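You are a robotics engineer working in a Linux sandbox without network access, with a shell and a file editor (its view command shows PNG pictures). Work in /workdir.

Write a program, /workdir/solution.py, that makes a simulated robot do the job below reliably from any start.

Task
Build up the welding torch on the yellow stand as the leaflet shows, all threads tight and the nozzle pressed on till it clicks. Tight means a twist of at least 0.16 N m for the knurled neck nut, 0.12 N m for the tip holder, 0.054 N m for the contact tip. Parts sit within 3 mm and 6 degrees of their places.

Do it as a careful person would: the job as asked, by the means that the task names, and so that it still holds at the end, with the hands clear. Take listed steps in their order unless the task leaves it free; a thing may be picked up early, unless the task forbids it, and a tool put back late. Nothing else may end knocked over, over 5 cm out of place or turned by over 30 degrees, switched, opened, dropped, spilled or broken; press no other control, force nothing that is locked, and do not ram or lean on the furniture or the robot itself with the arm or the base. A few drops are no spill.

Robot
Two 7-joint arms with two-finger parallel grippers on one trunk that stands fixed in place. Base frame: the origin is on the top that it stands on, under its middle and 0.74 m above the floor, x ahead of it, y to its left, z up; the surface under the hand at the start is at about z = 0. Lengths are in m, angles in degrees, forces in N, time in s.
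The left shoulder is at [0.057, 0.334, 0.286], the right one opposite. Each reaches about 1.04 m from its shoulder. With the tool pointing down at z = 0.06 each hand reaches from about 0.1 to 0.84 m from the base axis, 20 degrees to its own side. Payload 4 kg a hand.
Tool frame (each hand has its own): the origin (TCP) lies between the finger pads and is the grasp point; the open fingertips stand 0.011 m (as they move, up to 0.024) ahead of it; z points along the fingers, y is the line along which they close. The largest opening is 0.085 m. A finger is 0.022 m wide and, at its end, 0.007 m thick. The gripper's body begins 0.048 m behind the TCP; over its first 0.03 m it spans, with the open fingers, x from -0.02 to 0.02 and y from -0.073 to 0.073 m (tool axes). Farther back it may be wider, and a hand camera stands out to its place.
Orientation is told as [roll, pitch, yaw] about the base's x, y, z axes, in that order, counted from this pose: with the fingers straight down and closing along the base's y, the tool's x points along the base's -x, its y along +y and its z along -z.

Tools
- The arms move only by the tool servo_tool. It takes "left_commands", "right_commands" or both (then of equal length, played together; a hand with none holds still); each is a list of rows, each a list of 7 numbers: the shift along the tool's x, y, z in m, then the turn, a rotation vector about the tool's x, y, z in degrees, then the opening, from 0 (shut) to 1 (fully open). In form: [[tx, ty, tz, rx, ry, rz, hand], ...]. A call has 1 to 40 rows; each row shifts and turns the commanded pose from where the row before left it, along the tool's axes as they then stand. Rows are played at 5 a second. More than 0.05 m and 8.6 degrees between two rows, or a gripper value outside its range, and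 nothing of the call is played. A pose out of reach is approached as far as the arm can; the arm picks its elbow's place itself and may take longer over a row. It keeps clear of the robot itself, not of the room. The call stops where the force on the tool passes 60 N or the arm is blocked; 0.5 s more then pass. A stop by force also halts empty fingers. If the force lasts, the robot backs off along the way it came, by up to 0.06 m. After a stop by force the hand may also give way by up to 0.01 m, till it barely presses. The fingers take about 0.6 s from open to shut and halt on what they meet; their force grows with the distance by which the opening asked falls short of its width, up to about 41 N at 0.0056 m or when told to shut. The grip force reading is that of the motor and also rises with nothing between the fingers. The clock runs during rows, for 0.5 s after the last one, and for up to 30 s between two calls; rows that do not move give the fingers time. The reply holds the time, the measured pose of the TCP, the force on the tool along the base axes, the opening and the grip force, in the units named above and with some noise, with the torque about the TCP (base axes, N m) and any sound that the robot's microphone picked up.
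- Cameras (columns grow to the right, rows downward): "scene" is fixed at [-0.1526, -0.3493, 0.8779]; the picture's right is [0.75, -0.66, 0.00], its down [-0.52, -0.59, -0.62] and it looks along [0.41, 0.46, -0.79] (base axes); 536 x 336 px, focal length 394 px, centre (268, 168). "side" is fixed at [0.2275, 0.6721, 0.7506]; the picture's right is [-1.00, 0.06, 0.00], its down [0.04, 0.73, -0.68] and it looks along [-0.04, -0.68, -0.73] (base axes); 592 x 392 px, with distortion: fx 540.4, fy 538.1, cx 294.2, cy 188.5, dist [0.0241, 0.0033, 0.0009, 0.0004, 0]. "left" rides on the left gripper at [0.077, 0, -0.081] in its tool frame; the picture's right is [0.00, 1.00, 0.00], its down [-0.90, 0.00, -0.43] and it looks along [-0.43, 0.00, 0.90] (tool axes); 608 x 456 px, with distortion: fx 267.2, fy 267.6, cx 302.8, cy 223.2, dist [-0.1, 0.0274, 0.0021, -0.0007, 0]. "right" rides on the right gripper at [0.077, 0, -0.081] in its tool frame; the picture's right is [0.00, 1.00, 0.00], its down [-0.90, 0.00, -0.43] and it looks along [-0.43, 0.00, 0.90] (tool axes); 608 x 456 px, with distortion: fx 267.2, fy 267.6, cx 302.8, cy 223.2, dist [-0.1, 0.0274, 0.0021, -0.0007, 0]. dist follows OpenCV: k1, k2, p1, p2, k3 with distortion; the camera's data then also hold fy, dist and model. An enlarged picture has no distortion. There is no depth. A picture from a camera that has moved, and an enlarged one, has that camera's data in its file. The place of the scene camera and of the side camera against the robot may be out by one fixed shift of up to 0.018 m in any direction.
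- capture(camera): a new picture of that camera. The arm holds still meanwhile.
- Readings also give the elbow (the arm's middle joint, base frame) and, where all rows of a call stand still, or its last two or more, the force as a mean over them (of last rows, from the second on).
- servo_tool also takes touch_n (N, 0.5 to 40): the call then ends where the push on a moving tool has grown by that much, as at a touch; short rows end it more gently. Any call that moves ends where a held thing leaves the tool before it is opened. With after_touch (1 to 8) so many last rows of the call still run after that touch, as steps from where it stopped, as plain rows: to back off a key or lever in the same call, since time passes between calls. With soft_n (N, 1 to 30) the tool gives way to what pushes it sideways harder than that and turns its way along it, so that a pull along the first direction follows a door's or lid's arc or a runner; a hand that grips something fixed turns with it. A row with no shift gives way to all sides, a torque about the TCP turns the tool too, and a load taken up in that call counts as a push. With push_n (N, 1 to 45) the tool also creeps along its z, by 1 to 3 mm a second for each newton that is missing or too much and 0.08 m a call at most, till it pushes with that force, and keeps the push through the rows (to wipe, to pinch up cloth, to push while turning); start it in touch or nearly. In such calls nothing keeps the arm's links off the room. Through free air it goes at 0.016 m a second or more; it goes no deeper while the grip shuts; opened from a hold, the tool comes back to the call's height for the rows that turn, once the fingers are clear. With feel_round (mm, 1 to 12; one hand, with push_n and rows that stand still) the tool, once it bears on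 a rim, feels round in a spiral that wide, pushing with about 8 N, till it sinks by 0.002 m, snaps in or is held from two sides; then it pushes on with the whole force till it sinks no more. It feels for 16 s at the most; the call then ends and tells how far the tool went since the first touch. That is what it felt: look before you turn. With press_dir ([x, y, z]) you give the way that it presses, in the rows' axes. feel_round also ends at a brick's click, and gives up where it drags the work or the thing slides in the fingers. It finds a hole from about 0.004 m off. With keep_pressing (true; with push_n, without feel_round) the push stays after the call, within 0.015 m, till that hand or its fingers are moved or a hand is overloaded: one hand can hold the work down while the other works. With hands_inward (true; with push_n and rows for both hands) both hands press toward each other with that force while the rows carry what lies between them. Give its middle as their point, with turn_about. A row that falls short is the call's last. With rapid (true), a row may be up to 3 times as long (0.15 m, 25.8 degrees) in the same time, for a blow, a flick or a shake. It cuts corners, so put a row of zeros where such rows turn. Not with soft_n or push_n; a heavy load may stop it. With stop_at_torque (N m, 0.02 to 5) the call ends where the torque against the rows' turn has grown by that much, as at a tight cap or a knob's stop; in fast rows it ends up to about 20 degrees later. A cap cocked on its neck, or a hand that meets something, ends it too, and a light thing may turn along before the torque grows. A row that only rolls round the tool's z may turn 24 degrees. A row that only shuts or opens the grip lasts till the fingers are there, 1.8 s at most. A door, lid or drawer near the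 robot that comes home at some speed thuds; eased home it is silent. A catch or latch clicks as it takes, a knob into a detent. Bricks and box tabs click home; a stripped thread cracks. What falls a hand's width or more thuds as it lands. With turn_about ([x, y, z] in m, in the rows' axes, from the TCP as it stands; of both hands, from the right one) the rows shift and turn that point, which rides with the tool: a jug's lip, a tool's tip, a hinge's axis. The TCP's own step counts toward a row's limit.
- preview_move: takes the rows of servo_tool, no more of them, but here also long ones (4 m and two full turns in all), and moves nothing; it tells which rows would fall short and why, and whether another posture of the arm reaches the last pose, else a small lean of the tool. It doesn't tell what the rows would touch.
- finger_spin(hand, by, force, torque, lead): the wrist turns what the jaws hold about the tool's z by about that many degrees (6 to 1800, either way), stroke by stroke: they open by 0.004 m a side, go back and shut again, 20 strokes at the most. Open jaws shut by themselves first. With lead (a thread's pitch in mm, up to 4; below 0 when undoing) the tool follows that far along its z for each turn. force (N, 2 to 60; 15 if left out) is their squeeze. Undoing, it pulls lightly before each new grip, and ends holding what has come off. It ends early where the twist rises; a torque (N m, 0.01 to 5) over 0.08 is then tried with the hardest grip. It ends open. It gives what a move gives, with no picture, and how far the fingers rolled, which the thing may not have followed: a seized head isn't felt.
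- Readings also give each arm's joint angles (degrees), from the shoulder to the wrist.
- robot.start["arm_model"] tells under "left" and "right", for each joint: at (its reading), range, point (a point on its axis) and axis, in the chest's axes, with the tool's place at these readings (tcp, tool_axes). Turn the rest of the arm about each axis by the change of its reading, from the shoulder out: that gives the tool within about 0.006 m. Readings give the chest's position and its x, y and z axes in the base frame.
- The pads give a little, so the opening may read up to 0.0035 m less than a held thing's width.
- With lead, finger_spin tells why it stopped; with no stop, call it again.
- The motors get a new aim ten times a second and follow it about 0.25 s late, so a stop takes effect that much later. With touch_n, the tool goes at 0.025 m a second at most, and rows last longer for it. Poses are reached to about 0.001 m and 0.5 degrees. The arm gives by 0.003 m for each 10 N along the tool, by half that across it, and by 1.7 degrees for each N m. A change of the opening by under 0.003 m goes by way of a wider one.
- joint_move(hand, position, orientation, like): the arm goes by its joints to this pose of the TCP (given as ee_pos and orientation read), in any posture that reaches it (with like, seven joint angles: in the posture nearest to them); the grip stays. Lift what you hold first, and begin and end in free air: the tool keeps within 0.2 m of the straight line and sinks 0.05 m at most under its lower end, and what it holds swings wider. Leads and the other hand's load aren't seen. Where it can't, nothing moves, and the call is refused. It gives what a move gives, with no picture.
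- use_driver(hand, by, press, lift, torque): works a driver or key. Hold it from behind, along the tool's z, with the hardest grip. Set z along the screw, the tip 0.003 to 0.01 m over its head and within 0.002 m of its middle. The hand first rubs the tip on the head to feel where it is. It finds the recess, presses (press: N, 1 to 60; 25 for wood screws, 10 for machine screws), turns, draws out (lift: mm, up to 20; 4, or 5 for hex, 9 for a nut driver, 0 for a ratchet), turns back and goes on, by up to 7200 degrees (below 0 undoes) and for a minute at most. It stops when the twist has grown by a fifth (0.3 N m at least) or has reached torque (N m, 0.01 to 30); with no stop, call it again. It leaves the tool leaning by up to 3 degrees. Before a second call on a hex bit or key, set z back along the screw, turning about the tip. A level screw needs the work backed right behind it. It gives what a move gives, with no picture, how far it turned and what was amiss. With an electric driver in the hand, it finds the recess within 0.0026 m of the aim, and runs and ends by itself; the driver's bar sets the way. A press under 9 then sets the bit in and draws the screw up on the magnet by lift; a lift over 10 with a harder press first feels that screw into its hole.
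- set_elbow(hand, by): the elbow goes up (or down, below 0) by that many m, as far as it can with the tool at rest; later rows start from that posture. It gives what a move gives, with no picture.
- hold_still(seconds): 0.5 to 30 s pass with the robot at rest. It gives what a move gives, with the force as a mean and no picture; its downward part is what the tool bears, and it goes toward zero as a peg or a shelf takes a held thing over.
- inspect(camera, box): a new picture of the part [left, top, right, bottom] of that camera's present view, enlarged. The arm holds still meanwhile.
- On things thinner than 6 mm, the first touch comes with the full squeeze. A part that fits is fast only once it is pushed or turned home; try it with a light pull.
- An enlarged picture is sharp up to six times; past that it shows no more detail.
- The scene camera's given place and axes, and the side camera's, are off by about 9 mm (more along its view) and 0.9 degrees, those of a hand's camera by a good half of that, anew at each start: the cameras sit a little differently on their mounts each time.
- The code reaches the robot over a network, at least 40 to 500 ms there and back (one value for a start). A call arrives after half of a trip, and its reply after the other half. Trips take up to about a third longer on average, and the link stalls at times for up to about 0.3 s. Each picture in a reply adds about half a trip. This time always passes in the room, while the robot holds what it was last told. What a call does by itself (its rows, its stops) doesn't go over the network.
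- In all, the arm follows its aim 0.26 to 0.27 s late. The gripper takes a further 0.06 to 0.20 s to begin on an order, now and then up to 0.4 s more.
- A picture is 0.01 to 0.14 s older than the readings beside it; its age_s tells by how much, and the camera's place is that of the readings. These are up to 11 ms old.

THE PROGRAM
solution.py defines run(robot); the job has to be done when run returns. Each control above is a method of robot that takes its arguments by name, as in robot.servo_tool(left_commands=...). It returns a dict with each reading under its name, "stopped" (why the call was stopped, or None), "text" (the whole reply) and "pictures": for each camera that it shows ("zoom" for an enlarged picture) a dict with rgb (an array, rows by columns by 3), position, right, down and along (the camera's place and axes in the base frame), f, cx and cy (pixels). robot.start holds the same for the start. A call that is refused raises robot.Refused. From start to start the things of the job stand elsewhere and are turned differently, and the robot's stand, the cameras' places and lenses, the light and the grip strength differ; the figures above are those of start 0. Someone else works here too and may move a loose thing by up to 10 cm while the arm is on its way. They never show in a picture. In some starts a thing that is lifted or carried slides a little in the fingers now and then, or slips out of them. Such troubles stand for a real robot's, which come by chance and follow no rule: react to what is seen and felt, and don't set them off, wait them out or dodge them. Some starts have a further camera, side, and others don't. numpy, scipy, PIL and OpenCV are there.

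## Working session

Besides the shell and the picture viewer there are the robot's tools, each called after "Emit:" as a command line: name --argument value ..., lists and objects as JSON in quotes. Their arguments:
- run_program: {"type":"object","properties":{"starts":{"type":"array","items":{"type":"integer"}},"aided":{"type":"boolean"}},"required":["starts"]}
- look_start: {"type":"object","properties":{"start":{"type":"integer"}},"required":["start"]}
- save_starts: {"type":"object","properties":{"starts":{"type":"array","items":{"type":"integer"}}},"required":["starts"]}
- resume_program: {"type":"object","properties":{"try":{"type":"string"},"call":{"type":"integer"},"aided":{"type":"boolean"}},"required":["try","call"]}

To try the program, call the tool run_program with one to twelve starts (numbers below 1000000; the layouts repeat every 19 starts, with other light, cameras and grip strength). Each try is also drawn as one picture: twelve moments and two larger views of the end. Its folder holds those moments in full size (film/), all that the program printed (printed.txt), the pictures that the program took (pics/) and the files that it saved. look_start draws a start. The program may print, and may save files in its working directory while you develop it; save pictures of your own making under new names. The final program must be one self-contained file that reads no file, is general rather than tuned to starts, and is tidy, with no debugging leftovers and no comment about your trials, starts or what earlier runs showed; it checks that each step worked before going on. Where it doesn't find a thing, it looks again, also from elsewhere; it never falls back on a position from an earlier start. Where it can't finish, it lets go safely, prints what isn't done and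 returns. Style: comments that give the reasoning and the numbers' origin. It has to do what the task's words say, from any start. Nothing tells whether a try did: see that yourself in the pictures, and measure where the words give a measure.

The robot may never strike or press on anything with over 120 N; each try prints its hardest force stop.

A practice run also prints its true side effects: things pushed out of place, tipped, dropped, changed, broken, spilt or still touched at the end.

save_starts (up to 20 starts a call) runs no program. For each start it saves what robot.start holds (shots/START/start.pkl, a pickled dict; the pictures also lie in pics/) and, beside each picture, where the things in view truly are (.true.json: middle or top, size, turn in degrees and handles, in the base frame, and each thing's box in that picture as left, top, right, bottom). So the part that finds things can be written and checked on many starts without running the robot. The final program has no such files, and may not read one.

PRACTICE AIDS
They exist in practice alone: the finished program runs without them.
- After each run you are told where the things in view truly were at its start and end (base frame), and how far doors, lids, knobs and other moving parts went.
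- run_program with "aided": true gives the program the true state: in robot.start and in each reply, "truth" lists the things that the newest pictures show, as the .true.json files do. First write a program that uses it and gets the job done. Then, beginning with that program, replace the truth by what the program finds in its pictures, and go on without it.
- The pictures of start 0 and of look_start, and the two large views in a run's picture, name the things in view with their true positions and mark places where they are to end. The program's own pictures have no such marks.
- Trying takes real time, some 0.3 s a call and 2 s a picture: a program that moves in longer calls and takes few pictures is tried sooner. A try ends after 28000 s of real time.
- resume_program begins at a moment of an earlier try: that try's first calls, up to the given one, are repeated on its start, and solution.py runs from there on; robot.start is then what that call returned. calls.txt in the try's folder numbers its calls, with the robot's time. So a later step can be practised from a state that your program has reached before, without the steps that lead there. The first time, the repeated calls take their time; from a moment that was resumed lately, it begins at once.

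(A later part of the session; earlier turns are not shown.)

```bash
cd /workdir/runs; ls 020_start5; wc 020_*/log.txt; cat 020_start5/log.txt | cut -c1-210
```

```text
calls.txt
film
film.png
log.txt
pics
printed.txt
rec.pkl
solution.py
  162  2579 14460 020_start0/log.txt
  192  3416 18656 020_start2/log.txt
   86  1208  6439 020_start3/log.txt
  250  4882 26598 020_start5/log.txt
    4    70   388 020_start8/log.txt
  694 12155 66541 total
 #9 t18 reco leaflet le OK s0.73 sh0.95 c0.80 alt0.00 [0.5    0.2196 0.1448] tilt0.4 err [ 4.  -2.4 11.8] T0 1.4s
 #10 t18 reco stand le OK s0.80 sh1.00 c0.61 alt0.00 [ 0.444  -0.1065  0.0562] tilt0.5  0.9s
CAL [ 0.44   -0.1098  0.    ] 0.04 
    left [ 0.7  2.  11.4] [-0.05  0.18  0.03] 
    right [ 0.1  0.5 -0.2] [-0.43  0.07  0.26] 
    scene [ 4.1 17.1 18.4] [ 0.67  0.19 -1.62] 
    side [ -8.9  33.  -14.6] [ 0.44  0.35 -0.26]
 #42 t94 reco leaflet le OK s0.72 sh0.95 c0.80 alt0.00 [0.496  0.217  0.1325] tilt0.0 err [-0.  -5.  -0.5] T0 1.3s
 #43 t94 reco block ri OK s0.72 sh1.00 c0.87 alt0.00 [ 0.6732 -0.022   0.012 ] tilt0.0 err [-0.8 -0.   0. ] T0 0.3s
 #44 t94 reco neck ri OK s0.71 sh0.92 c0.22 alt0.08 [ 0.7032 -0.0167  0.065 ] tilt0.0 err [0.2 0.3 0. ] T0 0.5s
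 #45 t94 reco nozzle ri OK s0.93 sh1.00 c0.83 alt0.44 [ 0.431  -0.0136  0.0335] tilt0.0 err [-1.   0.4 -0.5] T0 0.9s
 #46 t94 reco nut le OK s0.81 sh1.00 c0.29 alt0.56 [ 0.2563 -0.1491  0.0095] tilt0.0 err [-0.7 -2.1 -0.5] T0 0.5s
 #47 t94 reco insulator ri OK s0.69 sh1.00 c0.88 alt0.50 [ 0.1006 -0.1904  0.007 ] tilt0.0 err [-2.4 -0.4  0. ] T0 0.4s
 #48 t94 reco holder ri OK s0.71 sh1.00 c0.77 alt0.48 [ 0.6717 -0.186   0.014 ] tilt0.0 err [-0.3 -0.   0. ] T0 0.6s
 #49 t94 reco diffuser ri OK s0.64 sh1.00 c0.55 alt0.36 [ 0.3336 -0.2394  0.007 ] tilt0.0 err [-1.4 -0.4  0. ] T0 0.3s
 #50 t94 reco tip sc OK s0.65 sh1.00 c0.77 alt0.47 [ 0.7399 -0.1929  0.016 ] tilt0.0 err [ 3.9 -1.9  0. ] T0 0.4s
PLAN torch neck right lean 10 [ 0.7001 -0.0193  0.106 ] q [ 25.  59.  49.   3.  63. -16.]
 #52 t109 reco block ri OK s0.89 sh1.00 c0.93 alt0.00 [ 0.6741 -0.022   0.012 ] tilt0.0 err [ 0.1 -0.   0. ] T0 0.1s
 #53 t109 reco neck ri OK s0.69 sh1.00 c0.30 alt0.18 [ 0.7041 -0.0166  0.065 ] tilt0.0 err [1.1 0.4 0. ] T0 0.5s
 #60 t128 meas neck ri+le OK s0.69 sh1.00 c0.37 alt0.00 [ 0.4382 -0.1084  0.1817] tilt0.6 err [ 0.2 -0.4  1.7] T0 0.8s
   #64 t135 servo r [0.4363, -0.1121, 0.1903] F [-0.3, -0.3, -1.5] T [-0.03, 0.0, 0.0] w 0.0166 row 6: TOUCH
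   #66 t138 servo r [0.436, -0.1096, 0.1925] F [0.2, 0.6, -0.4] T [-0.05, 0.04, 0.0] w 0.0166 row 3: TOUCH
   #68 t143 servo r [0.4373, -0.1118, 0.1787] F [0.5, 0.0, -0.5] T [-0.03, 0.0, 0.03] w 0.0166 row 14: TOUCH
 #72 t147 meas neck ri+le OK s0.72 sh1.00 c0.62 alt0.00 [ 0.4405 -0.1099  0.1391] tilt0.6 err [0.5 0.1 1.1] T0 0.5s
The torch neck is on.
PLAN knurled neck nut right lean -30 [ 0.2639 -0.1426  0.0274] q [ 42.  45. 110.   1.  55.   1.]
 #74 t157 reco nut ri NO s0.03 sh1.00 c0.00 alt0.00 [ 0.266  -0.1381  0.0095] tilt0.0 err [-0.  89.9 -0.5] T0 0.3s
 #76 t160 reco nut ri NO s0.02 sh1.00 c0.00 alt0.00 [ 0.2466 -0.1429  0.0095] tilt0.0 err [-19.4  85.1  -0.5] T0 0.2s
 #78 t160 reco nut ri OK s0.77 sh0.69 c0.31 alt0.41 [ 0.2665 -0.2286  0.0095] tilt0.0 err [ 0.5 -0.6 -0.5] T0 0.5s
PLAN knurled neck nut right lean -30 [ 0.272  -0.2203  0.0274] q [ 39.  43. 120. -12.  47.  -7.]
 #80 t169 reco diffuser ri OK s0.82 sh1.00 c0.34 alt0.31 [ 0.336  -0.2376  0.007 ] tilt0.0 err [1.  1.4 0. ] T0 0.2s
 #81 t169 reco nut ri OK s0.72 sh1.00 c0.64 alt0.33 [ 0.2666 -0.2268  0.0095] tilt0.0 err [ 0.6  1.2 -0.5] T0 0.2s
 #88 t183 meas nut ri+sc OK s0.59 sh1.00 c0.68 alt0.00 [ 0.4394 -0.1118  0.2334] tilt0.5 err [-0.6  0.2  0.4] T0 0.3s
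   #92 t192 servo r [0.4377, -0.1001, 0.186] F [-1.0, 0.0, 0.6] T [0.03, 0.0, 0.0] w 0.0378 row 6: TOUCH
   #95 t205 servo r [0.4369, -0.0985, 0.1199] F [-0.1, -0.4, 1.2] T [-0.01, -0.01, -0.02] w 0.0378 row 8: TOUCH
 #99 t209 meas nut ri+le OK s0.56 sh0.86 c0.36 alt0.00 [ 0.4399 -0.1094  0.1006] tilt0.8 err [-0.1  0.6 -1.4] T0 0.2s
STROKES right lean -30 z 0.1185 arc 270
   #118 t300 servo r [0.4296, -0.1073, 0.1155] F [-0.3, -0.5, 0.2] T [-0.03, 0.06, 0.02] w 0.0377 row 4: the torque grew by the amount asked
   #124 t327 servo r [0.44, -0.1199, 0.1149] F [0.5, 0.3, -0.4] T [0.01, -0.02, -0.16] w 0.0377 row 25: the torque grew by the amount asked
   #128 t339 servo r [0.4304, -0.1073, 0.1157] F [0.8, 0.3, -0.1] T [-0.01, -0.02, -0.01] w 0.0373 row 2: the torque grew by the amount asked
 #133 t344 meas nut ri+le OK s0.57 sh0.87 c0.35 alt0.00 [ 0.4402 -0.1097  0.0959] tilt1.1 err [ 0.2  0.3 -2.1] T0 0.2s
The knurled neck nut is on.
PLAN insulator left lean -10 [ 0.1041 -0.1883  0.0299] q [-80.  46.  95. -16.  36. -98.]
 #138 t364 reco insulator le OK s0.72 sh1.00 c0.93 alt0.35 [ 0.1032 -0.1897  0.007 ] tilt0.0 err [0.2 0.3 0. ] T0 0.2s
 #145 t378 meas insulator le+sc OK s0.58 sh0.75 c0.47 alt0.00 [ 0.4393 -0.1095  0.2287] tilt0.2 err [0.3 0.5 0.7] T1 0.3s
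   #149 t388 servo l [0.4411, -0.1065, 0.2021] F [-0.7, 0.1, 0.1] T [-0.02, 0.0, -0.05] w 0.0203 row 21: TOUCH
 #153 t392 meas insulator le+sc OK s0.65 sh0.98 c0.74 alt0.00 [ 0.4399 -0.1101  0.1789] tilt1.3 err [-0.1 -0.1 -0.1] T0 0.2s
The insulator is on.
PLAN tip holder right lean 0 [ 0.6717 -0.186   0.0285] q [13. 59. 63.  0. 58. -6.]
 #158 t410 reco tip ri OK s0.65 sh1.00 c0.65 alt0.29 [ 0.737  -0.1909  0.016 ] tilt0.0 err [1.  0.1 0. ] T0 0.2s
 #159 t410 reco holder ri OK s0.67 sh1.00 c0.96 alt0.31 [ 0.6724 -0.1858  0.014 ] tilt0.0 err [0.4 0.2 0. ] T0 0.3s
 #165 t424 meas holder ri OK s0.66 sh1.00 c0.73 alt0.00 [ 0.4404 -0.1091  0.237 ] tilt0.9 err [0.4 0.9 1. ] T0 0.2s
   #169 t432 servo r [0.439, -0.1106, 0.2193] F [0.6, -0.2, 0.4] T [0.02, -0.01, 0.02] w 0.0159 row 6: TOUCH
 #173 t435 meas holder ri+le OK s0.69 sh1.00 c0.85 alt0.00 [ 0.4403 -0.1095  0.205 ] tilt0.6 err [ 0.3  0.5 -0. ] T0 0.2s
STROKES right lean 0 z 0.2195 arc 240
   #186 t484 servo r [0.4396, -0.1094, 0.2185] F [0.7, -0.3, 0.1] T [0.0, -0.02, 0.02] w 0.016 row 13: the torque grew by the amount asked
   #190 t489 servo r [0.4397, -0.1097, 0.2183] F [0.4, 0.9, 0.7] T [0.05, -0.01, 0.0] w 0.016 row 4: the torque grew by the amount asked
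 #195 t498 meas holder ri+le OK s0.71 sh1.00 c0.81 alt0.00 [ 0.4399 -0.1098  0.2033] tilt0.1 err [-0.1  0.2  0.3] T0 0.2s
The tip holder: it is not down on its seat.
 #198 t501 meas holder ri+le OK s0.65 sh1.00 c0.82 alt0.00 [ 0.4398 -0.1098  0.2033] tilt0.4 err [-0.2  0.2  0.3] T0 0.2s
STROKES right lean 0 z 0.2178 arc 240
   #203 t512 servo r [0.4406, -0.1095, 0.2178] F [0.3, 0.3, 0.2] T [-0.02, 0.01, 0.01] w 0.0159 row 4: the torque grew by the amount asked
   #207 t517 servo r [0.4395, -0.1098, 0.2178] F [0.7, -0.7, 0.8] T [-0.06, -0.04, -0.01] w 0.0156 row 4: the torque grew by the amount asked
 #212 t522 meas holder ri+le OK s0.61 sh1.00 c0.80 alt0.00 [ 0.44   -0.1094  0.2019] tilt0.1 err [-0.   0.6 -1.1] T0 0.2s
The tip holder is on.
PLAN gas diffuser left lean 0 [ 0.336  -0.2376  0.0284] q [-64.  59.  62.   0.  59.  -1.]
 #217 t542 reco diffuser le OK s0.74 sh1.00 c0.41 alt0.27 [ 0.3349 -0.2389  0.007 ] tilt0.0 err [-0.1  0.1  0. ] T0 0.2s
 #224 t555 meas diffuser le+sc OK s0.65 sh0.99 c0.21 alt0.30 [ 0.44   -0.1082  0.251 ] tilt0.9 err [-0.  -0.2  1. ] T1 0.2s
   #228 t565 servo l [0.4396, -0.1094, 0.2312] F [0.4, 0.3, 0.4] T [-0.05, 0.02, -0.02] w 0.0191 row 15: TOUCH
   #230 t568 servo l [0.4395, -0.1094, 0.2309] F [0.3, -0.2, 0.7] T [-0.01, -0.01, 0.01] w 0.0191 row 3: TOUCH
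   #232 t571 servo l [0.4404, -0.1086, 0.2311] F [-0.5, 0.0, 0.3] T [-0.04, 0.01, 0.02] w 0.0191 row 5: TOUCH
   #234 t574 servo l [0.44, -0.1098, 0.2311] F [-0.3, 0.0, 0.6] T [0.02, -0.04, 0.0] w 0.0191 row 5: TOUCH
   #236 t577 servo l [0.4394, -0.1102, 0.2311] F [-0.1, 0.9, 0.1] T [-0.03, 0.0, 0.01] w 0.0191 row 4: TOUCH
   #238 t580 servo l [0.439, -0.1096, 0.2312] F [-0.1, -0.4, -0.1] T [0.02, 0.01, 0.0] w 0.0191 row 5: TOUCH
   #240 t584 servo l [0.4386, -0.1096, 0.2313] F [-0.1, 0.3, 1.1] T [0.0, -0.02, 0.01] w 0.0191 row 5: TOUCH
 #244 t587 meas diffuser le+sc OK s0.69 sh0.95 c0.24 alt0.00 [ 0.4405 -0.1107  0.2512] tilt0.5 err [ 0.5 -0.7  1.2] T1 0.3s
   #248 t596 servo l [0.4396, -0.1091, 0.2312] F [0.4, 0.5, 0.2] T [0.02, -0.06, 0.02] w 0.0191 row 15: TOUCH
   #250 t600 servo l [0.4389, -0.1082, 0.231] F [-0.4, -0.1, 0.7] T [-0.01, 0.04, -0.02] w 0.0191 row 5: TOUCH
   #252 t603 servo l [0.4402, -0.1084, 0.231] F [-0.2, -0.8, 0.8] T [-0.03, 0.01, 0.02] w 0.0191 row 5: TOUCH
   #254 t606 servo l [0.4407, -0.1101, 0.231] F [0.2, -0.2, 0.9] T [0.0, 0.03, 0.01] w 0.0191 row 4: TOUCH
   #256 t609 servo l [0.4383, -0.1096, 0.2311] F [-0.1, -0.1, 0.0] T [0.0, -0.06, -0.01] w 0.0191 row 4: TOUCH
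   #258 t612 servo l [0.4389, -0.1088, 0.231] F [0.0, 0.4, 0.0] T [0.01, -0.01, -0.04] w 0.0191 row 4: TOUCH
   #260 t616 servo l [0.4394, -0.1076, 0.231] F [0.8, -0.1, 0.2] T [0.0, 0.0, 0.0] w 0.0191 row 4: TOUCH
   #262 t619 servo l [0.4399, -0.1074, 0.231] F [-1.1, 0.2, 0.3] T [-0.02, 0.0, -0.02] w 0.0191 row 4: TOUCH
   #264 t622 servo l [0.4415, -0.1083, 0.2312] F [0.1, 0.3, 1.2] T [0.0, 0.05, 0.01] w 0.0191 row 5: TOUCH
   #266 t625 servo l [0.4405, -0.1095, 0.2312] F [0.1, -0.4, 0.9] T [-0.03, 0.05, -0.01] w 0.0191 row 5: TOUCH
   #268 t628 servo l [0.4411, -0.1103, 0.2312] F [-0.5, 0.1, 1.0] T [-0.01, 0.0, -0.03] w 0.0191 row 4: TOUCH
   #270 t632 servo l [0.4395, -0.1114, 0.2311] F [-0.4, 0.2, -0.1] T [0.0, -0.01, 0.02] w 0.0191 row 5: TOUCH
   #272 t635 servo l [0.4382, -0.1101, 0.2312] F [1.2, 0.5, 0.3] T [0.03, 0.01, 0.02] w 0.0191 row 3: TOUCH
   #274 t638 servo l [0.4383, -0.109, 0.2313] F [1.9, -0.2, 0.4] T [-0.03, -0.02, -0.03] w 0.0191 row 5: TOUCH
   #276 t641 servo l [0.4374, -0.1092, 0.231] F [1.9, -0.5, 0.6] T [0.02, -0.03, 0.01] w 0.0181 row 5: TOUCH
   #278 t644 servo l [0.4385, -0.108, 0.2312] F [1.7, -1.3, 0.6] T [0.01, -0.05, 0.03] w 0.0181 row 4: TOUCH
The gas diffuser: it catches on its way down.
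 #283 t653 meas diffuser le+ri OK s0.60 sh0.84 c0.17 alt0.27 [ 0.2392 -0.1387  0.0432] tilt1.0 err [0.2 0.3 0.2] T1 0.2s
   #286 t660 servo l [0.2404, -0.1394, 0.0303] F [-0.4, 0.7, 0.7] T [0.0, 0.01, -0.02] w 0.0181 row 9: TOUCH
PLAN gas diffuser left lean 0 [ 0.2405 -0.1396  0.0269] q [-69.  46.  94.  -0.  40. -43.]
 #290 t666 reco diffuser le OK s0.77 sh1.00 c0.37 alt0.32 [ 0.2406 -0.1399  0.007 ] tilt0.0 err [-0.4  0.1  0. ] T0 0.2s
 #297 t679 meas diffuser le+sc NO s0.62 sh0.82 c0.08 alt0.00 [ 0.4397 -0.1114  0.2516] tilt1.6 err [-0.3 -0.4 -0.4] T0 0.2s
   #301 t688 servo l [0.4406, -0.1102, 0.227] F [0.5, -0.2, 0.9] T [0.01, -0.03, 0.04] w 0.0183 row 16: TOUCH
   #303 t692 servo l [0.44, -0.1091, 0.2271] F [0.5, -0.1, -0.1] T [-0.02, 0.02, -0.01] w 0.0183 row 4: TOUCH
   #305 t695 servo l [0.4412, -0.1092, 0.227] F [-0.2, 0.6, 0.2] T [-0.01, 0.02, -0.03] w 0.0183 row 4: TOUCH
   #307 t698 servo l [0.4409, -0.1107, 0.227] F [-0.5, 0.3, 0.5] T [0.02, -0.02, -0.04] w 0.0183 row 5: TOUCH
   #309 t701 servo l [0.4394, -0.1109, 0.227] F [-0.2, 0.6, 0.7] T [0.01, 0.0, 0.0] w 0.0183 row 5: TOUCH
   #311 t704 servo l [0.4395, -0.1101, 0.2271] F [0.1, -0.2, 1.1] T [-0.02, 0.0, 0.04] w 0.0183 row 5: TOUCH
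   #313 t708 servo l [0.4389, -0.1094, 0.2269] F [0.3, 0.0, 0.7] T [0.04, -0.01, 0.01] w 0.0183 row 4: TOUCH
 #317 t711 meas diffuser le+sc OK s0.70 sh0.81 c0.16 alt0.00 [ 0.439  -0.1102  0.252 ] tilt0.7 err [-0.  -0.2  1. ] T0 0.2s
   #321 t720 servo l [0.4394, -0.1092, 0.2269] F [0.3, -0.6, 1.5] T [-0.04, 0.0, 0.02] w 0.0183 row 14: TOUCH
   #323 t723 servo l [0.4396, -0.1093, 0.227] F [0.2, 0.8, 0.3] T [0.0, 0.01, -0.02] w 0.0183 row 5: TOUCH
   #325 t726 servo l [0.4404, -0.1091, 0.2272] F [0.1, -0.4, 1.1] T [-0.02, 0.03, 0.01] w 0.0183 row 5: TOUCH
   #327 t729 servo l [0.4404, -0.1104, 0.2272] F [-0.5, -0.2, 0.5] T [0.04, 0.02, -0.02] w 0.0183 row 4: TOUCH
   #329 t733 servo l [0.4386, -0.1102, 0.2269] F [-0.3, -0.1, 0.3] T [-0.03, -0.01, -0.01] w 0.0183 row 5: TOUCH
   #331 t736 servo l [0.4383, -0.1096, 0.2271] F [0.5, -0.6, -0.7] T [-0.01, 0.01, -0.02] w 0.0183 row 5: TOUCH
   #333 t739 servo l [0.4401, -0.1078, 0.2271] F [0.9, -0.9, 1.0] T [-0.05, 0.01, -0.02] w 0.0183 row 4: TOUCH
   #335 t742 servo l [0.4407, -0.1079, 0.2272] F [-1.1, 0.1, 1.3] T [0.01, 0.04, 0.01] w 0.0183 row 4: TOUCH
   #337 t745 servo l [0.4409, -0.109, 0.2273] F [0.0, -0.3, 0.7] T [0.0, 0.01, 0.0] w 0.0183 row 4: TOUCH
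   #339 t748 servo l [0.441, -0.1098, 0.2272] F [0.0, 0.2, 1.2] T [0.01, 0.02, -0.01] w 0.0183 row 4: TOUCH
   #341 t752 servo l [0.4409, -0.1108, 0.2273] F [-0.3, 1.1, 0.7] T [-0.01, 0.03, 0.01] w 0.0183 row 4: TOUCH
   #343 t755 servo l [0.4395, -0.1113, 0.2272] F [0.5, -0.6, 0.6] T [0.04, -0.01, -0.01] w 0.0183 row 5: TOUCH
   #345 t758 servo l [0.4385, -0.1106, 0.2269] F [0.0, 0.2, 1.8] T [-0.02, 0.02, -0.01] w 0.0183 row 5: TOUCH
   #347 t761 servo l [0.4382, -0.1109, 0.2272] F [0.0, -0.9, -0.1] T [-0.01, -0.03, -0.02] w 0.0183 row 4: TOUCH
   #349 t764 servo l [0.4377, -0.1093, 0.2272] F [1.3, -0.5, 0.5] T [-0.05, -0.04, -0.01] w 0.0183 row 4: TOUCH
   #351 t767 servo l [0.4383, -0.1084, 0.2272] F [-0.5, -0.3, 1.3] T [-0.01, -0.04, 0.04] w 0.0183 row 4: TOUCH
The gas diffuser: it catches on its way down.
 #356 t777 meas diffuser le+sc OK s0.51 sh0.81 c0.13 alt0.30 [ 0.2409 -0.1408  0.0466] tilt1.1 err [ 0.9 -0.8  1.6] T1 0.2s
   #359 t784 servo l [0.2383, -0.1389, 0.0259] F [-0.6, 0.3, 0.7] T [0.02, 0.03, -0.02] w 0.0183 row 8: TOUCH
PLAN gas diffuser left lean 0 [ 0.2392 -0.1395  0.0278] q [-69.  46.  94.   0.  40. -73.]
 #363 t790 reco diffuser le OK s0.74 sh1.00 c0.34 alt0.33 [ 0.2385 -0.1387  0.007 ] tilt0.0 err [0.5 0.3 0. ] T0 0.2s
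 #370 t803 meas diffuser le+sc OK s0.71 sh1.00 c0.18 alt0.00 [ 0.4385 -0.1114  0.253 ] tilt1.2 err [-0.5 -0.4 -0. ] T0 0.3s
   #374 t812 servo l [0.4401, -0.1097, 0.2276] F [-0.6, 0.2, -0.3] T [0.01, -0.01, -0.02] w 0.0189 row 15: TOUCH
   #376 t815 servo l [0.4396, -0.1091, 0.2278] F [-0.5, -0.6, 0.6] T [0.0, 0.01, 0.01] w 0.0189 row 5: TOUCH
   #378 t818 servo l [0.4403, -0.1096, 0.2276] F [-0.5, -0.1, 0.7] T [0.01, 0.0, 0.0] w 0.0189 row 4: TOUCH
   #380 t822 servo l [0.4413, -0.1102, 0.2278] F [0.4, -0.4, 1.3] T [0.02, 0.03, 0.01] w 0.0189 row 5: TOUCH
   #382 t825 servo l [0.4399, -0.1105, 0.2277] F [0.0, 0.5, -0.4] T [0.01, -0.02, 0.01] w 0.0189 row 4: TOUCH
   #384 t828 servo l [0.4392, -0.1102, 0.2277] F [0.1, 0.8, 1.0] T [-0.01, 0.01, 0.01] w 0.0189 row 4: TOUCH
   #386 t831 servo l [0.4384, -0.1098, 0.2277] F [0.3, 1.0, -0.1] T [-0.05, 0.0, 0.01] w 0.0189 row 4: TOUCH
 #390 t834 meas diffuser le+sc OK s0.70 sh1.00 c0.09 alt0.00 [ 0.4403 -0.1103  0.2507] tilt0.1 err [ 0.3 -0.3 -0.3] T1 0.3s
   #394 t842 servo l [0.4395, -0.1094, 0.2435] F [-1.1, 0.4, 0.5] T [-0.02, 0.01, 0.01] w 0.0189 row 5: TOUCH
   #396 t844 servo l [0.4404, -0.1085, 0.2437] F [0.6, -0.2, 0.1] T [0.01, 0.0, 0.02] w 0.0189 row 3: TOUCH
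   #398 t848 servo l [0.441, -0.1093, 0.2438] F [-0.1, 0.1, 1.7] T [0.0, 0.07, 0.0] w 0.0189 row 5: TOUCH
   #400 t851 servo l [0.4403, -0.1106, 0.2438] F [-0.9, -0.3, 0.6] T [-0.03, -0.01, 0.02] w 0.0189 row 4: TOUCH
   #402 t854 servo l [0.4391, -0.1111, 0.2433] F [0.0, 0.2, 0.2] T [0.01, -0.03, 0.01] w 0.0189 row 4: TOUCH
   #404 t857 servo l [0.4393, -0.1091, 0.2435] F [-1.0, -0.3, 0.8] T [0.0, 0.02, 0.0] w 0.0189 row 5: TOUCH
   #406 t860 servo l [0.4408, -0.1075, 0.2438] F [-0.2, 0.2, 1.0] T [-0.02, 0.01, -0.01] w 0.0189 row 4: TOUCH
   #408 t863 servo l [0.4411, -0.1088, 0.2436] F [-0.7, -0.7, 1.0] T [0.0, 0.0, -0.01] w 0.0189 row 3: TOUCH
   #410 t866 servo l [0.4411, -0.1091, 0.2435] F [-0.3, -1.0, -0.7] T [0.04, 0.0, 0.03] w 0.0189 row 4: TOUCH
   #412 t869 servo l [0.4416, -0.1101, 0.2437] F [1.1, 1.1, 0.5] T [-0.01, 0.0, -0.01] w 0.0189 row 4: TOUCH
   #414 t872 servo l [0.4409, -0.1108, 0.2436] F [-0.2, 0.9, 0.0] T [-0.01, 0.04, 0.01] w 0.0189 row 4: TOUCH
   #416 t876 servo l [0.44, -0.1118, 0.2436] F [-0.2, 0.0, 0.2] T [0.02, -0.04, 0.03] w 0.0189 row 5: TOUCH
   #418 t879 servo l [0.439, -0.1109, 0.2434] F [0.4, -0.6, 0.1] T [0.01, 0.01, 0.0] w 0.0189 row 5: TOUCH
   #420 t882 servo l [0.4384, -0.1108, 0.2434] F [-0.1, -1.1, 0.2] T [-0.01, -0.02, -0.02] w 0.0189 row 4: TOUCH
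   #422 t885 servo l [0.4391, -0.1094, 0.2433] F [-0.2, 1.1, 0.9] T [-0.01, 0.02, 0.03] w 0.0189 row 4: TOUCH
   #424 t888 servo l [0.4391, -0.1078, 0.2436] F [0.3, -0.2, 0.7] T [0.03, 0.0, 0.01] w 0.0189 row 4: TOUCH
The gas diffuser: it catches on its way down.
 #429 t897 meas diffuser le+sc NO s0.66 sh1.00 c0.04 alt0.00 [ 0.2398 -0.1408  0.0449] tilt0.2 err [-0.2  0.2 -0.1] T1 0.2s
   #432 t904 servo l [0.2395, -0.1399, 0.0266] F [0.7, 0.5, 1.1] T [0.0, -0.01, 0.0] w 0.0189 row 10: TOUCH
PLAN gas diffuser left lean 0 [ 0.2394 -0.14    0.0265] q [ -69.   46.   94.   -0.   40. -116.]
 #436 t910 reco diffuser le OK s0.72 sh1.00 c0.37 alt0.33 [ 0.2398 -0.1401  0.007 ] tilt0.0 err [-0.2 -0.1  0. ] T0 0.2s
 #442 t923 meas diffuser le NO s0.79 sh0.94 c0.05 alt0.00 [ 0.4398 -0.1116  0.2507] tilt1.5 err [-0.2 -0.6 -0.3] T0 0.2s
   #446 t932 servo l [0.4414, -0.1089, 0.2264] F [-0.5, -0.3, 0.8] T [0.0, 0.03, 0.03] w 0.0187 row 15: TOUCH
   #448 t935 servo l [0.4395, -0.1089, 0.2268] F [0.7, -0.3, 0.7] T [-0.03, 0.02, -0.02] w 0.0187 row 4: TOUCH
   #450 t938 servo l [0.4417, -0.1086, 0.2268] F [-1.0, 0.5, 0.3] T [0.01, 0.04, -0.01] w 0.0187 row 4: TOUCH
   #452 t941 servo l [0.441, -0.1098, 0.2268] F [-0.1, 0.3, 1.1] T [-0.01, -0.03, 0.02] w 0.0187 row 5: TOUCH
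   #454 t945 servo l [0.44, -0.1103, 0.2266] F [-0.2, 1.0, -0.8] T [-0.02, -0.01, -0.03] w 0.0187 row 5: TOUCH
   #456 t948 servo l [0.4398, -0.1096, 0.2265] F [-0.7, 0.4, 0.1] T [0.0, 0.0, 0.01] w 0.0187 row 4: TOUCH
   #458 t951 servo l [0.4393, -0.109, 0.2267] F [0.0, -0.5, 0.2] T [-0.01, 0.0, 0.0] w 0.0187 row 5: TOUCH
 #461 t954 meas diffuser le NO s0.78 sh0.94 c0.05 alt0.00 [ 0.4409 -0.1102  0.2507] tilt1.5 err [-0.1 -0.2 -0.3] T0 0.2s
   #465 t961 servo l [0.4398, -0.1105, 0.2427] F [0.7, -0.7, -0.1] T [0.01, 0.01, -0.03] w 0.0187 row 5: TOUCH
   #467 t965 servo l [0.4403, -0.1088, 0.2423] F [0.7, -0.3, -0.3] T [-0.04, 0.01, -0.01] w 0.0187 row 4: TOUCH
   #469 t968 servo l [0.4412, -0.1085, 0.2425] F [-0.5, -0.3, -0.6] T [-0.01, -0.02, 0.0] w 0.0187 row 5: TOUCH
   #471 t973 servo l [0.441, -0.11, 0.2267] F [0.6, 0.3, 1.3] T [0.0, 0.01, -0.02] w 0.0187 row 16: TOUCH
   #473 t976 servo l [0.4407, -0.109, 0.2266] F [-0.4, 0.9, 0.3] T [0.0, 0.0, -0.03] w 0.0187 row 4: TOUCH
   #475 t980 servo l [0.4414, -0.1103, 0.2266] F [-0.2, 0.3, 1.4] T [-0.01, 0.02, 0.03] w 0.0187 row 4: TOUCH
   #477 t983 servo l [0.4411, -0.111, 0.2267] F [-1.6, 0.4, 0.7] T [0.03, 0.02, 0.05] w 0.0187 row 5: TOUCH
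   #479 t986 servo l [0.4403, -0.1109, 0.2268] F [-0.3, 0.1, 0.0] T [0.0, -0.03, -0.01] w 0.0187 row 5: TOUCH
   #481 t989 servo l [0.44, -0.1097, 0.2267] F [-0.2, 0.5, 0.7] T [0.01, -0.01, 0.01] w 0.0187 row 5: TOUCH
   #483 t992 servo l [0.4405, -0.108, 0.2266] F [-0.4, -0.2, 0.6] T [-0.02, 0.02, 0.0] w 0.0187 row 4: TOUCH
   #485 t996 servo l [0.4419, -0.1088, 0.227] F [0.5, 0.0, 0.0] T [-0.03, 0.02, -0.01] w 0.0187 row 4: TOUCH
   #487 t999 servo l [0.4424, -0.1095, 0.2267] F [-0.2, 0.2, -0.3] T [-0.04, 0.03, -0.03] w 0.0187 row 4: TOUCH
   #489 t1002 servo l [0.4426, -0.1105, 0.2269] F [-1.1, 0.7, 1.2] T [0.02, 0.02, -0.02] w 0.0187 row 4: TOUCH
   #491 t1005 servo l [0.4417, -0.1108, 0.2268] F [-2.3, 0.3, 0.6] T [0.03, 0.04, 0.02] w 0.0187 row 4: TOUCH
   #493 t1008 servo l [0.4411, -0.112, 0.2268] F [-0.3, 0.4, 0.1] T [0.05, 0.02, -0.04] w 0.0187 row 5: TOUCH
   #495 t1011 servo l [0.4397, -0.1117, 0.2269] F [-0.1, 1.0, 0.0] T [0.03, 0.01, 0.04] w 0.0187 row 4: TOUCH
   #497 t1014 servo l [0.4392, -0.1099, 0.2267] F [-0.8, -0.9, 0.4] T [0.01, 0.0, 0.02] w 0.0187 row 5: TOUCH
   #499 t1018 servo l [0.4391, -0.1097, 0.2267] F [0.5, 0.3, 0.9] T [-0.01, -0.01, 0.01] w 0.0187 row 5: TOUCH
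   #501 t1021 servo l [0.4397, -0.1092, 0.2265] F [-0.1, -0.3, -0.1] T [0.02, -0.01, -0.03] w 0.0187 row 5: TOUCH
The gas diffuser: it catches on its way down.
 #506 t1030 meas diffuser le+ri OK s0.66 sh0.94 c0.10 alt0.25 [ 0.2394 -0.1403  0.0448] tilt1.5 err [-0.6 -0.3 -0.2] T0 0.2s
   #509 t1037 servo l [0.2407, -0.1398, 0.0259] F [0.9, 0.4, 0.2] T [0.0, 0.01, -0.01] w 0.0187 row 10: TOUCH
PLAN gas diffuser left lean 0 [ 0.2405 -0.1401  0.0268] q [-69.  46.  94.   0.  40.  25.]
 #513 t1046 reco diffuser le OK s0.72 sh1.00 c0.33 alt0.30 [ 0.2406 -0.14    0.007 ] tilt0.0 err [-0.4 -0.   0. ] T0 0.2s
 #520 t1059 meas diffuser le+sc OK s0.72 sh0.93 c0.17 alt0.00 [ 0.4383 -0.1085  0.2533] tilt0.5 err [ 0.3 -0.5  1.3] T0 0.3s
   #524 t1068 servo l [0.4397, -0.109, 0.2277] F [-0.5, 0.0, -0.2] T [0.03, 0.03, -0.02] w 0.0186 row 15: TOUCH
   #526 t1071 servo l [0.4399, -0.1081, 0.2277] F [-0.1, -0.5, -0.1] T [0.03, 0.01, -0.01] w 0.0186 row 5: TOUCH
   #528 t1074 servo l [0.4404, -0.109, 0.2275] F [-0.7, -0.5, 1.3] T [0.0, 0.02, 0.04] w 0.0186 row 5: TOUCH
   #530 t1078 servo l [0.4404, -0.109, 0.2276] F [-0.3, -0.4, 0.0] T [-0.03, 0.0, -0.03] w 0.0186 row 4: TOUCH
   #532 t1081 servo l [0.4401, -0.1105, 0.2277] F [-0.3, 0.3, 1.2] T [0.04, -0.01, -0.01] w 0.0186 row 5: TOUCH
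   #534 t1084 servo l [0.4397, -0.1091, 0.2275] F [0.3, -0.1, 0.0] T [0.02, -0.03, 0.01] w 0.0186 row 5: TOUCH
   #536 t1087 servo l [0.4388, -0.1089, 0.2277] F [-1.0, -0.1, -0.6] T [0.0, -0.01, -0.02] w 0.0186 row 5: TOUCH
 #540 t1091 meas diffuser le+sc OK s0.69 sh0.92 c0.10 alt0.00 [ 0.4405 -0.1096  0.2507] tilt0.5 err [ 0.5 -0.6  0.7] T1 0.3s
   #544 t1100 servo l [0.4402, -0.1095, 0.2277] F [0.2, -1.0, 0.1] T [-0.01, 0.01, -0.01] w 0.0186 row 15: TOUCH
   #546 t1103 servo l [0.4395, -0.1072, 0.2279] F [0.1, -1.3, 0.8] T [0.0, -0.02, -0.01] w 0.0186 row 4: TOUCH
   #548 t1107 servo l [0.4407, -0.1082, 0.2277] F [-0.4, -0.5, 0.2] T [-0.01, 0.02, 0.01] w 0.0186 row 5: TOUCH
   #550 t1110 servo l [0.44, -0.1094, 0.2276] F [-0.5, -0.7, 0.6] T [0.01, 0.05, 0.0] w 0.0186 row 5: TOUCH
   #552 t1113 servo l [0.4398, -0.1093, 0.2278] F [0.3, 0.2, 1.3] T [-0.03, -0.02, 0.03] w 0.0186 row 5: TOUCH
   #554 t1116 servo l [0.4388, -0.1079, 0.2277] F [-0.2, -0.1, 0.5] T [0.0, -0.01, 0.02] w 0.0186 row 4: TOUCH
   #556 t1120 servo l [0.4402, -0.1071, 0.2278] F [0.6, -0.8, 0.8] T [0.01, 0.02, 0.0] w 0.0186 row 5: TOUCH
   #558 t1123 servo l [0.4412, -0.1078, 0.2276] F [-0.7, 0.5, 0.2] T [0.03, 0.0, 0.02] w 0.0186 row 4: TOUCH
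   #560 t1126 servo l [0.4412, -0.1073, 0.2277] F [-0.5, -1.5, -0.3] T [0.01, 0.01, -0.03] w 0.0186 row 4: TOUCH
   #562 t1129 servo l [0.4413, -0.1097, 0.2279] F [-0.7, 0.0, 0.9] T [0.02, 0.0, 0.0] w 0.0186 row 5: TOUCH
   #564 t1132 servo l [0.441, -0.1098, 0.2277] F [-0.7, 0.3, 0.5] T [0.0, -0.01, 0.01] w 0.0186 row 5: TOUCH
   #566 t1136 servo l [0.4399, -0.1098, 0.2279] F [0.5, 0.3, -0.2] T [-0.03, 0.02, 0.01] w 0.0186 row 4: TOUCH
   #568 t1139 servo l [0.4385, -0.11, 0.2277] F [0.4, 0.0, 0.1] T [-0.01, 0.0, -0.03] w 0.0186 row 4: TOUCH
   #570 t1142 servo l [0.4385, -0.1092, 0.2277] F [0.0, 0.7, 0.8] T [-0.02, 0.01, 0.01] w 0.0186 row 5: TOUCH
   #572 t1145 servo l [0.4383, -0.1081, 0.2279] F [0.6, -0.2, 1.2] T [0.02, 0.05, 0.01] w 0.0186 row 4: TOUCH
   #574 t1148 servo l [0.4383, -0.1077, 0.2278] F [0.5, -0.9, 0.1] T [0.0, -0.03, -0.01] w 0.0186 row 4: TOUCH
The gas diffuser: it catches on its way down.
 #578 t1157 meas diffuser le NO s0.76 sh0.94 c0.04 alt0.00 [ 0.2414 -0.1407  0.0557] tilt0.4 err [-0.6  0.3 -0.3] T1 0.2s
   #581 t1163 servo l [0.24, -0.1396, 0.0268] F [0.0, -0.1, 1.3] T [-0.03, 0.02, 0.0] w 0.0186 row 7: TOUCH
PLAN gas diffuser left lean 0 [ 0.2396 -0.1407  0.028 ] q [-69.  46.  94.   0.  40.  67.]
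 #585 t1170 reco diffuser le OK s0.71 sh1.00 c0.37 alt0.29 [ 0.2399 -0.1406  0.007 ] tilt0.0 err [-0.1 -0.6  0. ] T0 0.2s
 #591 t1182 meas diffuser le NO s0.37 sh0.80 c0.25 alt0.00 [ 0.4427 -0.1047  0.2638] tilt25.2 err [ 2.7  4.3 12.8] T0 0.2s
   #595 t1191 servo l [0.4396, -0.1108, 0.2273] F [0.5, -0.3, 1.0] T [0.03, 0.01, 0.01] w 0.0183 row 16: TOUCH
   #597 t1195 servo l [0.4392, -0.1096, 0.2273] F [0.9, 0.6, 0.2] T [0.0, -0.02, -0.01] w 0.0183 row 5: TOUCH
   #599 t1198 servo l [0.4406, -0.1106, 0.2275] F [-0.4, -0.3, 1.0] T [-0.04, 0.01, -0.01] w 0.0183 row 5: TOUCH
   #601 t1201 servo l [0.4402, -0.1104, 0.2275] F [-0.6, -0.2, 0.2] T [0.02, 0.0, 0.0] w 0.0183 row 4: TOUCH
   #603 t1204 servo l [0.4398, -0.1117, 0.2274] F [-0.3, 0.5, 0.5] T [0.01, 0.03, 0.01] w 0.0183 row 5: TOUCH
   #605 t1207 servo l [0.4389, -0.1107, 0.2275] F [-0.4, 0.6, 0.0] T [0.03, -0.01, 0.0] w 0.0183 row 5: TOUCH
   #607 t1210 servo l [0.4389, -0.1097, 0.2275] F [0.5, -0.2, 0.9] T [-0.04, -0.01, -0.01] w 0.0183 row 5: TOUCH
 #610 t1214 meas diffuser le NO s0.36 sh0.80 c0.24 alt0.30 [ 0.442  -0.1056  0.2631] tilt32.8 err [ 2.   3.4 13.1] T0 0.2s
   #614 t1223 servo l [0.4401, -0.1102, 0.2275] F [0.5, 0.1, 0.7] T [-0.03, -0.01, 0.01] w 0.0183 row 14: TOUCH
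   #616 t1226 servo l [0.44, -0.1094, 0.2274] F [0.0, -1.0, 0.4] T [-0.05, -0.05, -0.04] w 0.0183 row 5: TOUCH
   #618 t1229 servo l [0.4397, -0.1102, 0.2274] F [-0.3, -0.2, 0.5] T [0.0, 0.03, -0.04] w 0.0183 row 4: TOUCH
   #620 t1232 servo l [0.4402, -0.1116, 0.2276] F [-0.3, 0.6, 0.9] T [0.0, 0.02, -0.03] w 0.0183 row 5: TOUCH
   #622 t1235 servo l [0.4398, -0.1109, 0.2274] F [0.1, -0.3, 0.1] T [0.01, -0.01, 0.02] w 0.0183 row 4: TOUCH
   #624 t1238 servo l [0.4389, -0.1098, 0.2275] F [1.2, -0.3, 0.6] T [0.0, -0.04, 0.03] w 0.0183 row 5: TOUCH
   #626 t1242 servo l [0.4398, -0.1096, 0.2276] F [0.2, -0.6, 0.0] T [-0.02, 0.01, -0.03] w 0.0183 row 4: TOUCH
   #628 t1245 servo l [0.44, -0.1085, 0.2275] F [0.3, -1.0, -0.1] T [0.01, 0.0, 0.0] w 0.0183 row 5: TOUCH
   #630 t1248 servo l [0.4413, -0.1099, 0.2277] F [-0.7, -0.3, 0.0] T [0.01, 0.0, -0.01] w 0.0183 row 3: TOUCH
   #632 t1251 servo l [0.4417, -0.1111, 0.2276] F [-0.5, 0.8, 0.4] T [0.02, -0.01, -0.02] w 0.0183 row 5: TOUCH
   #634 t1254 servo l [0.4402, -0.112, 0.2275] F [-0.5, 0.3, 1.1] T [0.02, -0.03, -0.02] w 0.0183 row 4: TOUCH
   #636 t1257 servo l [0.4398, -0.1124, 0.2276] F [0.2, 0.2, 0.4] T [0.02, -0.02, -0.02] w 0.0183 row 4: TOUCH
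   #638 t1260 servo l [0.4393, -0.1116, 0.2275] F [-0.6, 0.6, 1.4] T [-0.01, 0.0, 0.02] w 0.0183 row 5: TOUCH
   #640 t1264 servo l [0.4377, -0.1107, 0.2276] F [0.3, -0.3, 0.3] T [0.02, -0.04, -0.02] w 0.0183 row 4: TOUCH
   #642 t1267 servo l [0.4374, -0.1102, 0.2275] F [0.2, -1.2, 0.5] T [-0.04, -0.01, 0.02] w 0.0183 row 5: TOUCH
   #644 t1270 servo l [0.4388, -0.1088, 0.2276] F [0.7, -1.6, -0.2] T [-0.01, -0.01, 0.0] w 0.0183 row 4: TOUCH
The gas diffuser: it catches on its way down.
Giving up: the gas diffuser is nowhere to be seen. Not done: gas diffuser, contact tip, gas nozzle
 #649 t1279 meas diffuser le+ri NO s0.66 sh0.81 c0.06 alt0.00 [ 0.2401 -0.1388  0.0471] tilt1.4 err [0.1 0.2 0.1] T0 0.2s
   #652 t1286 servo l [0.2386, -0.1419, 0.0266] F [-0.8, 0.0, 0.2] T [-0.02, 0.01, 0.03] w 0.0183 row 8: TOUCH
real 1429 cpu 44 sim 1297.2 calls 658
```

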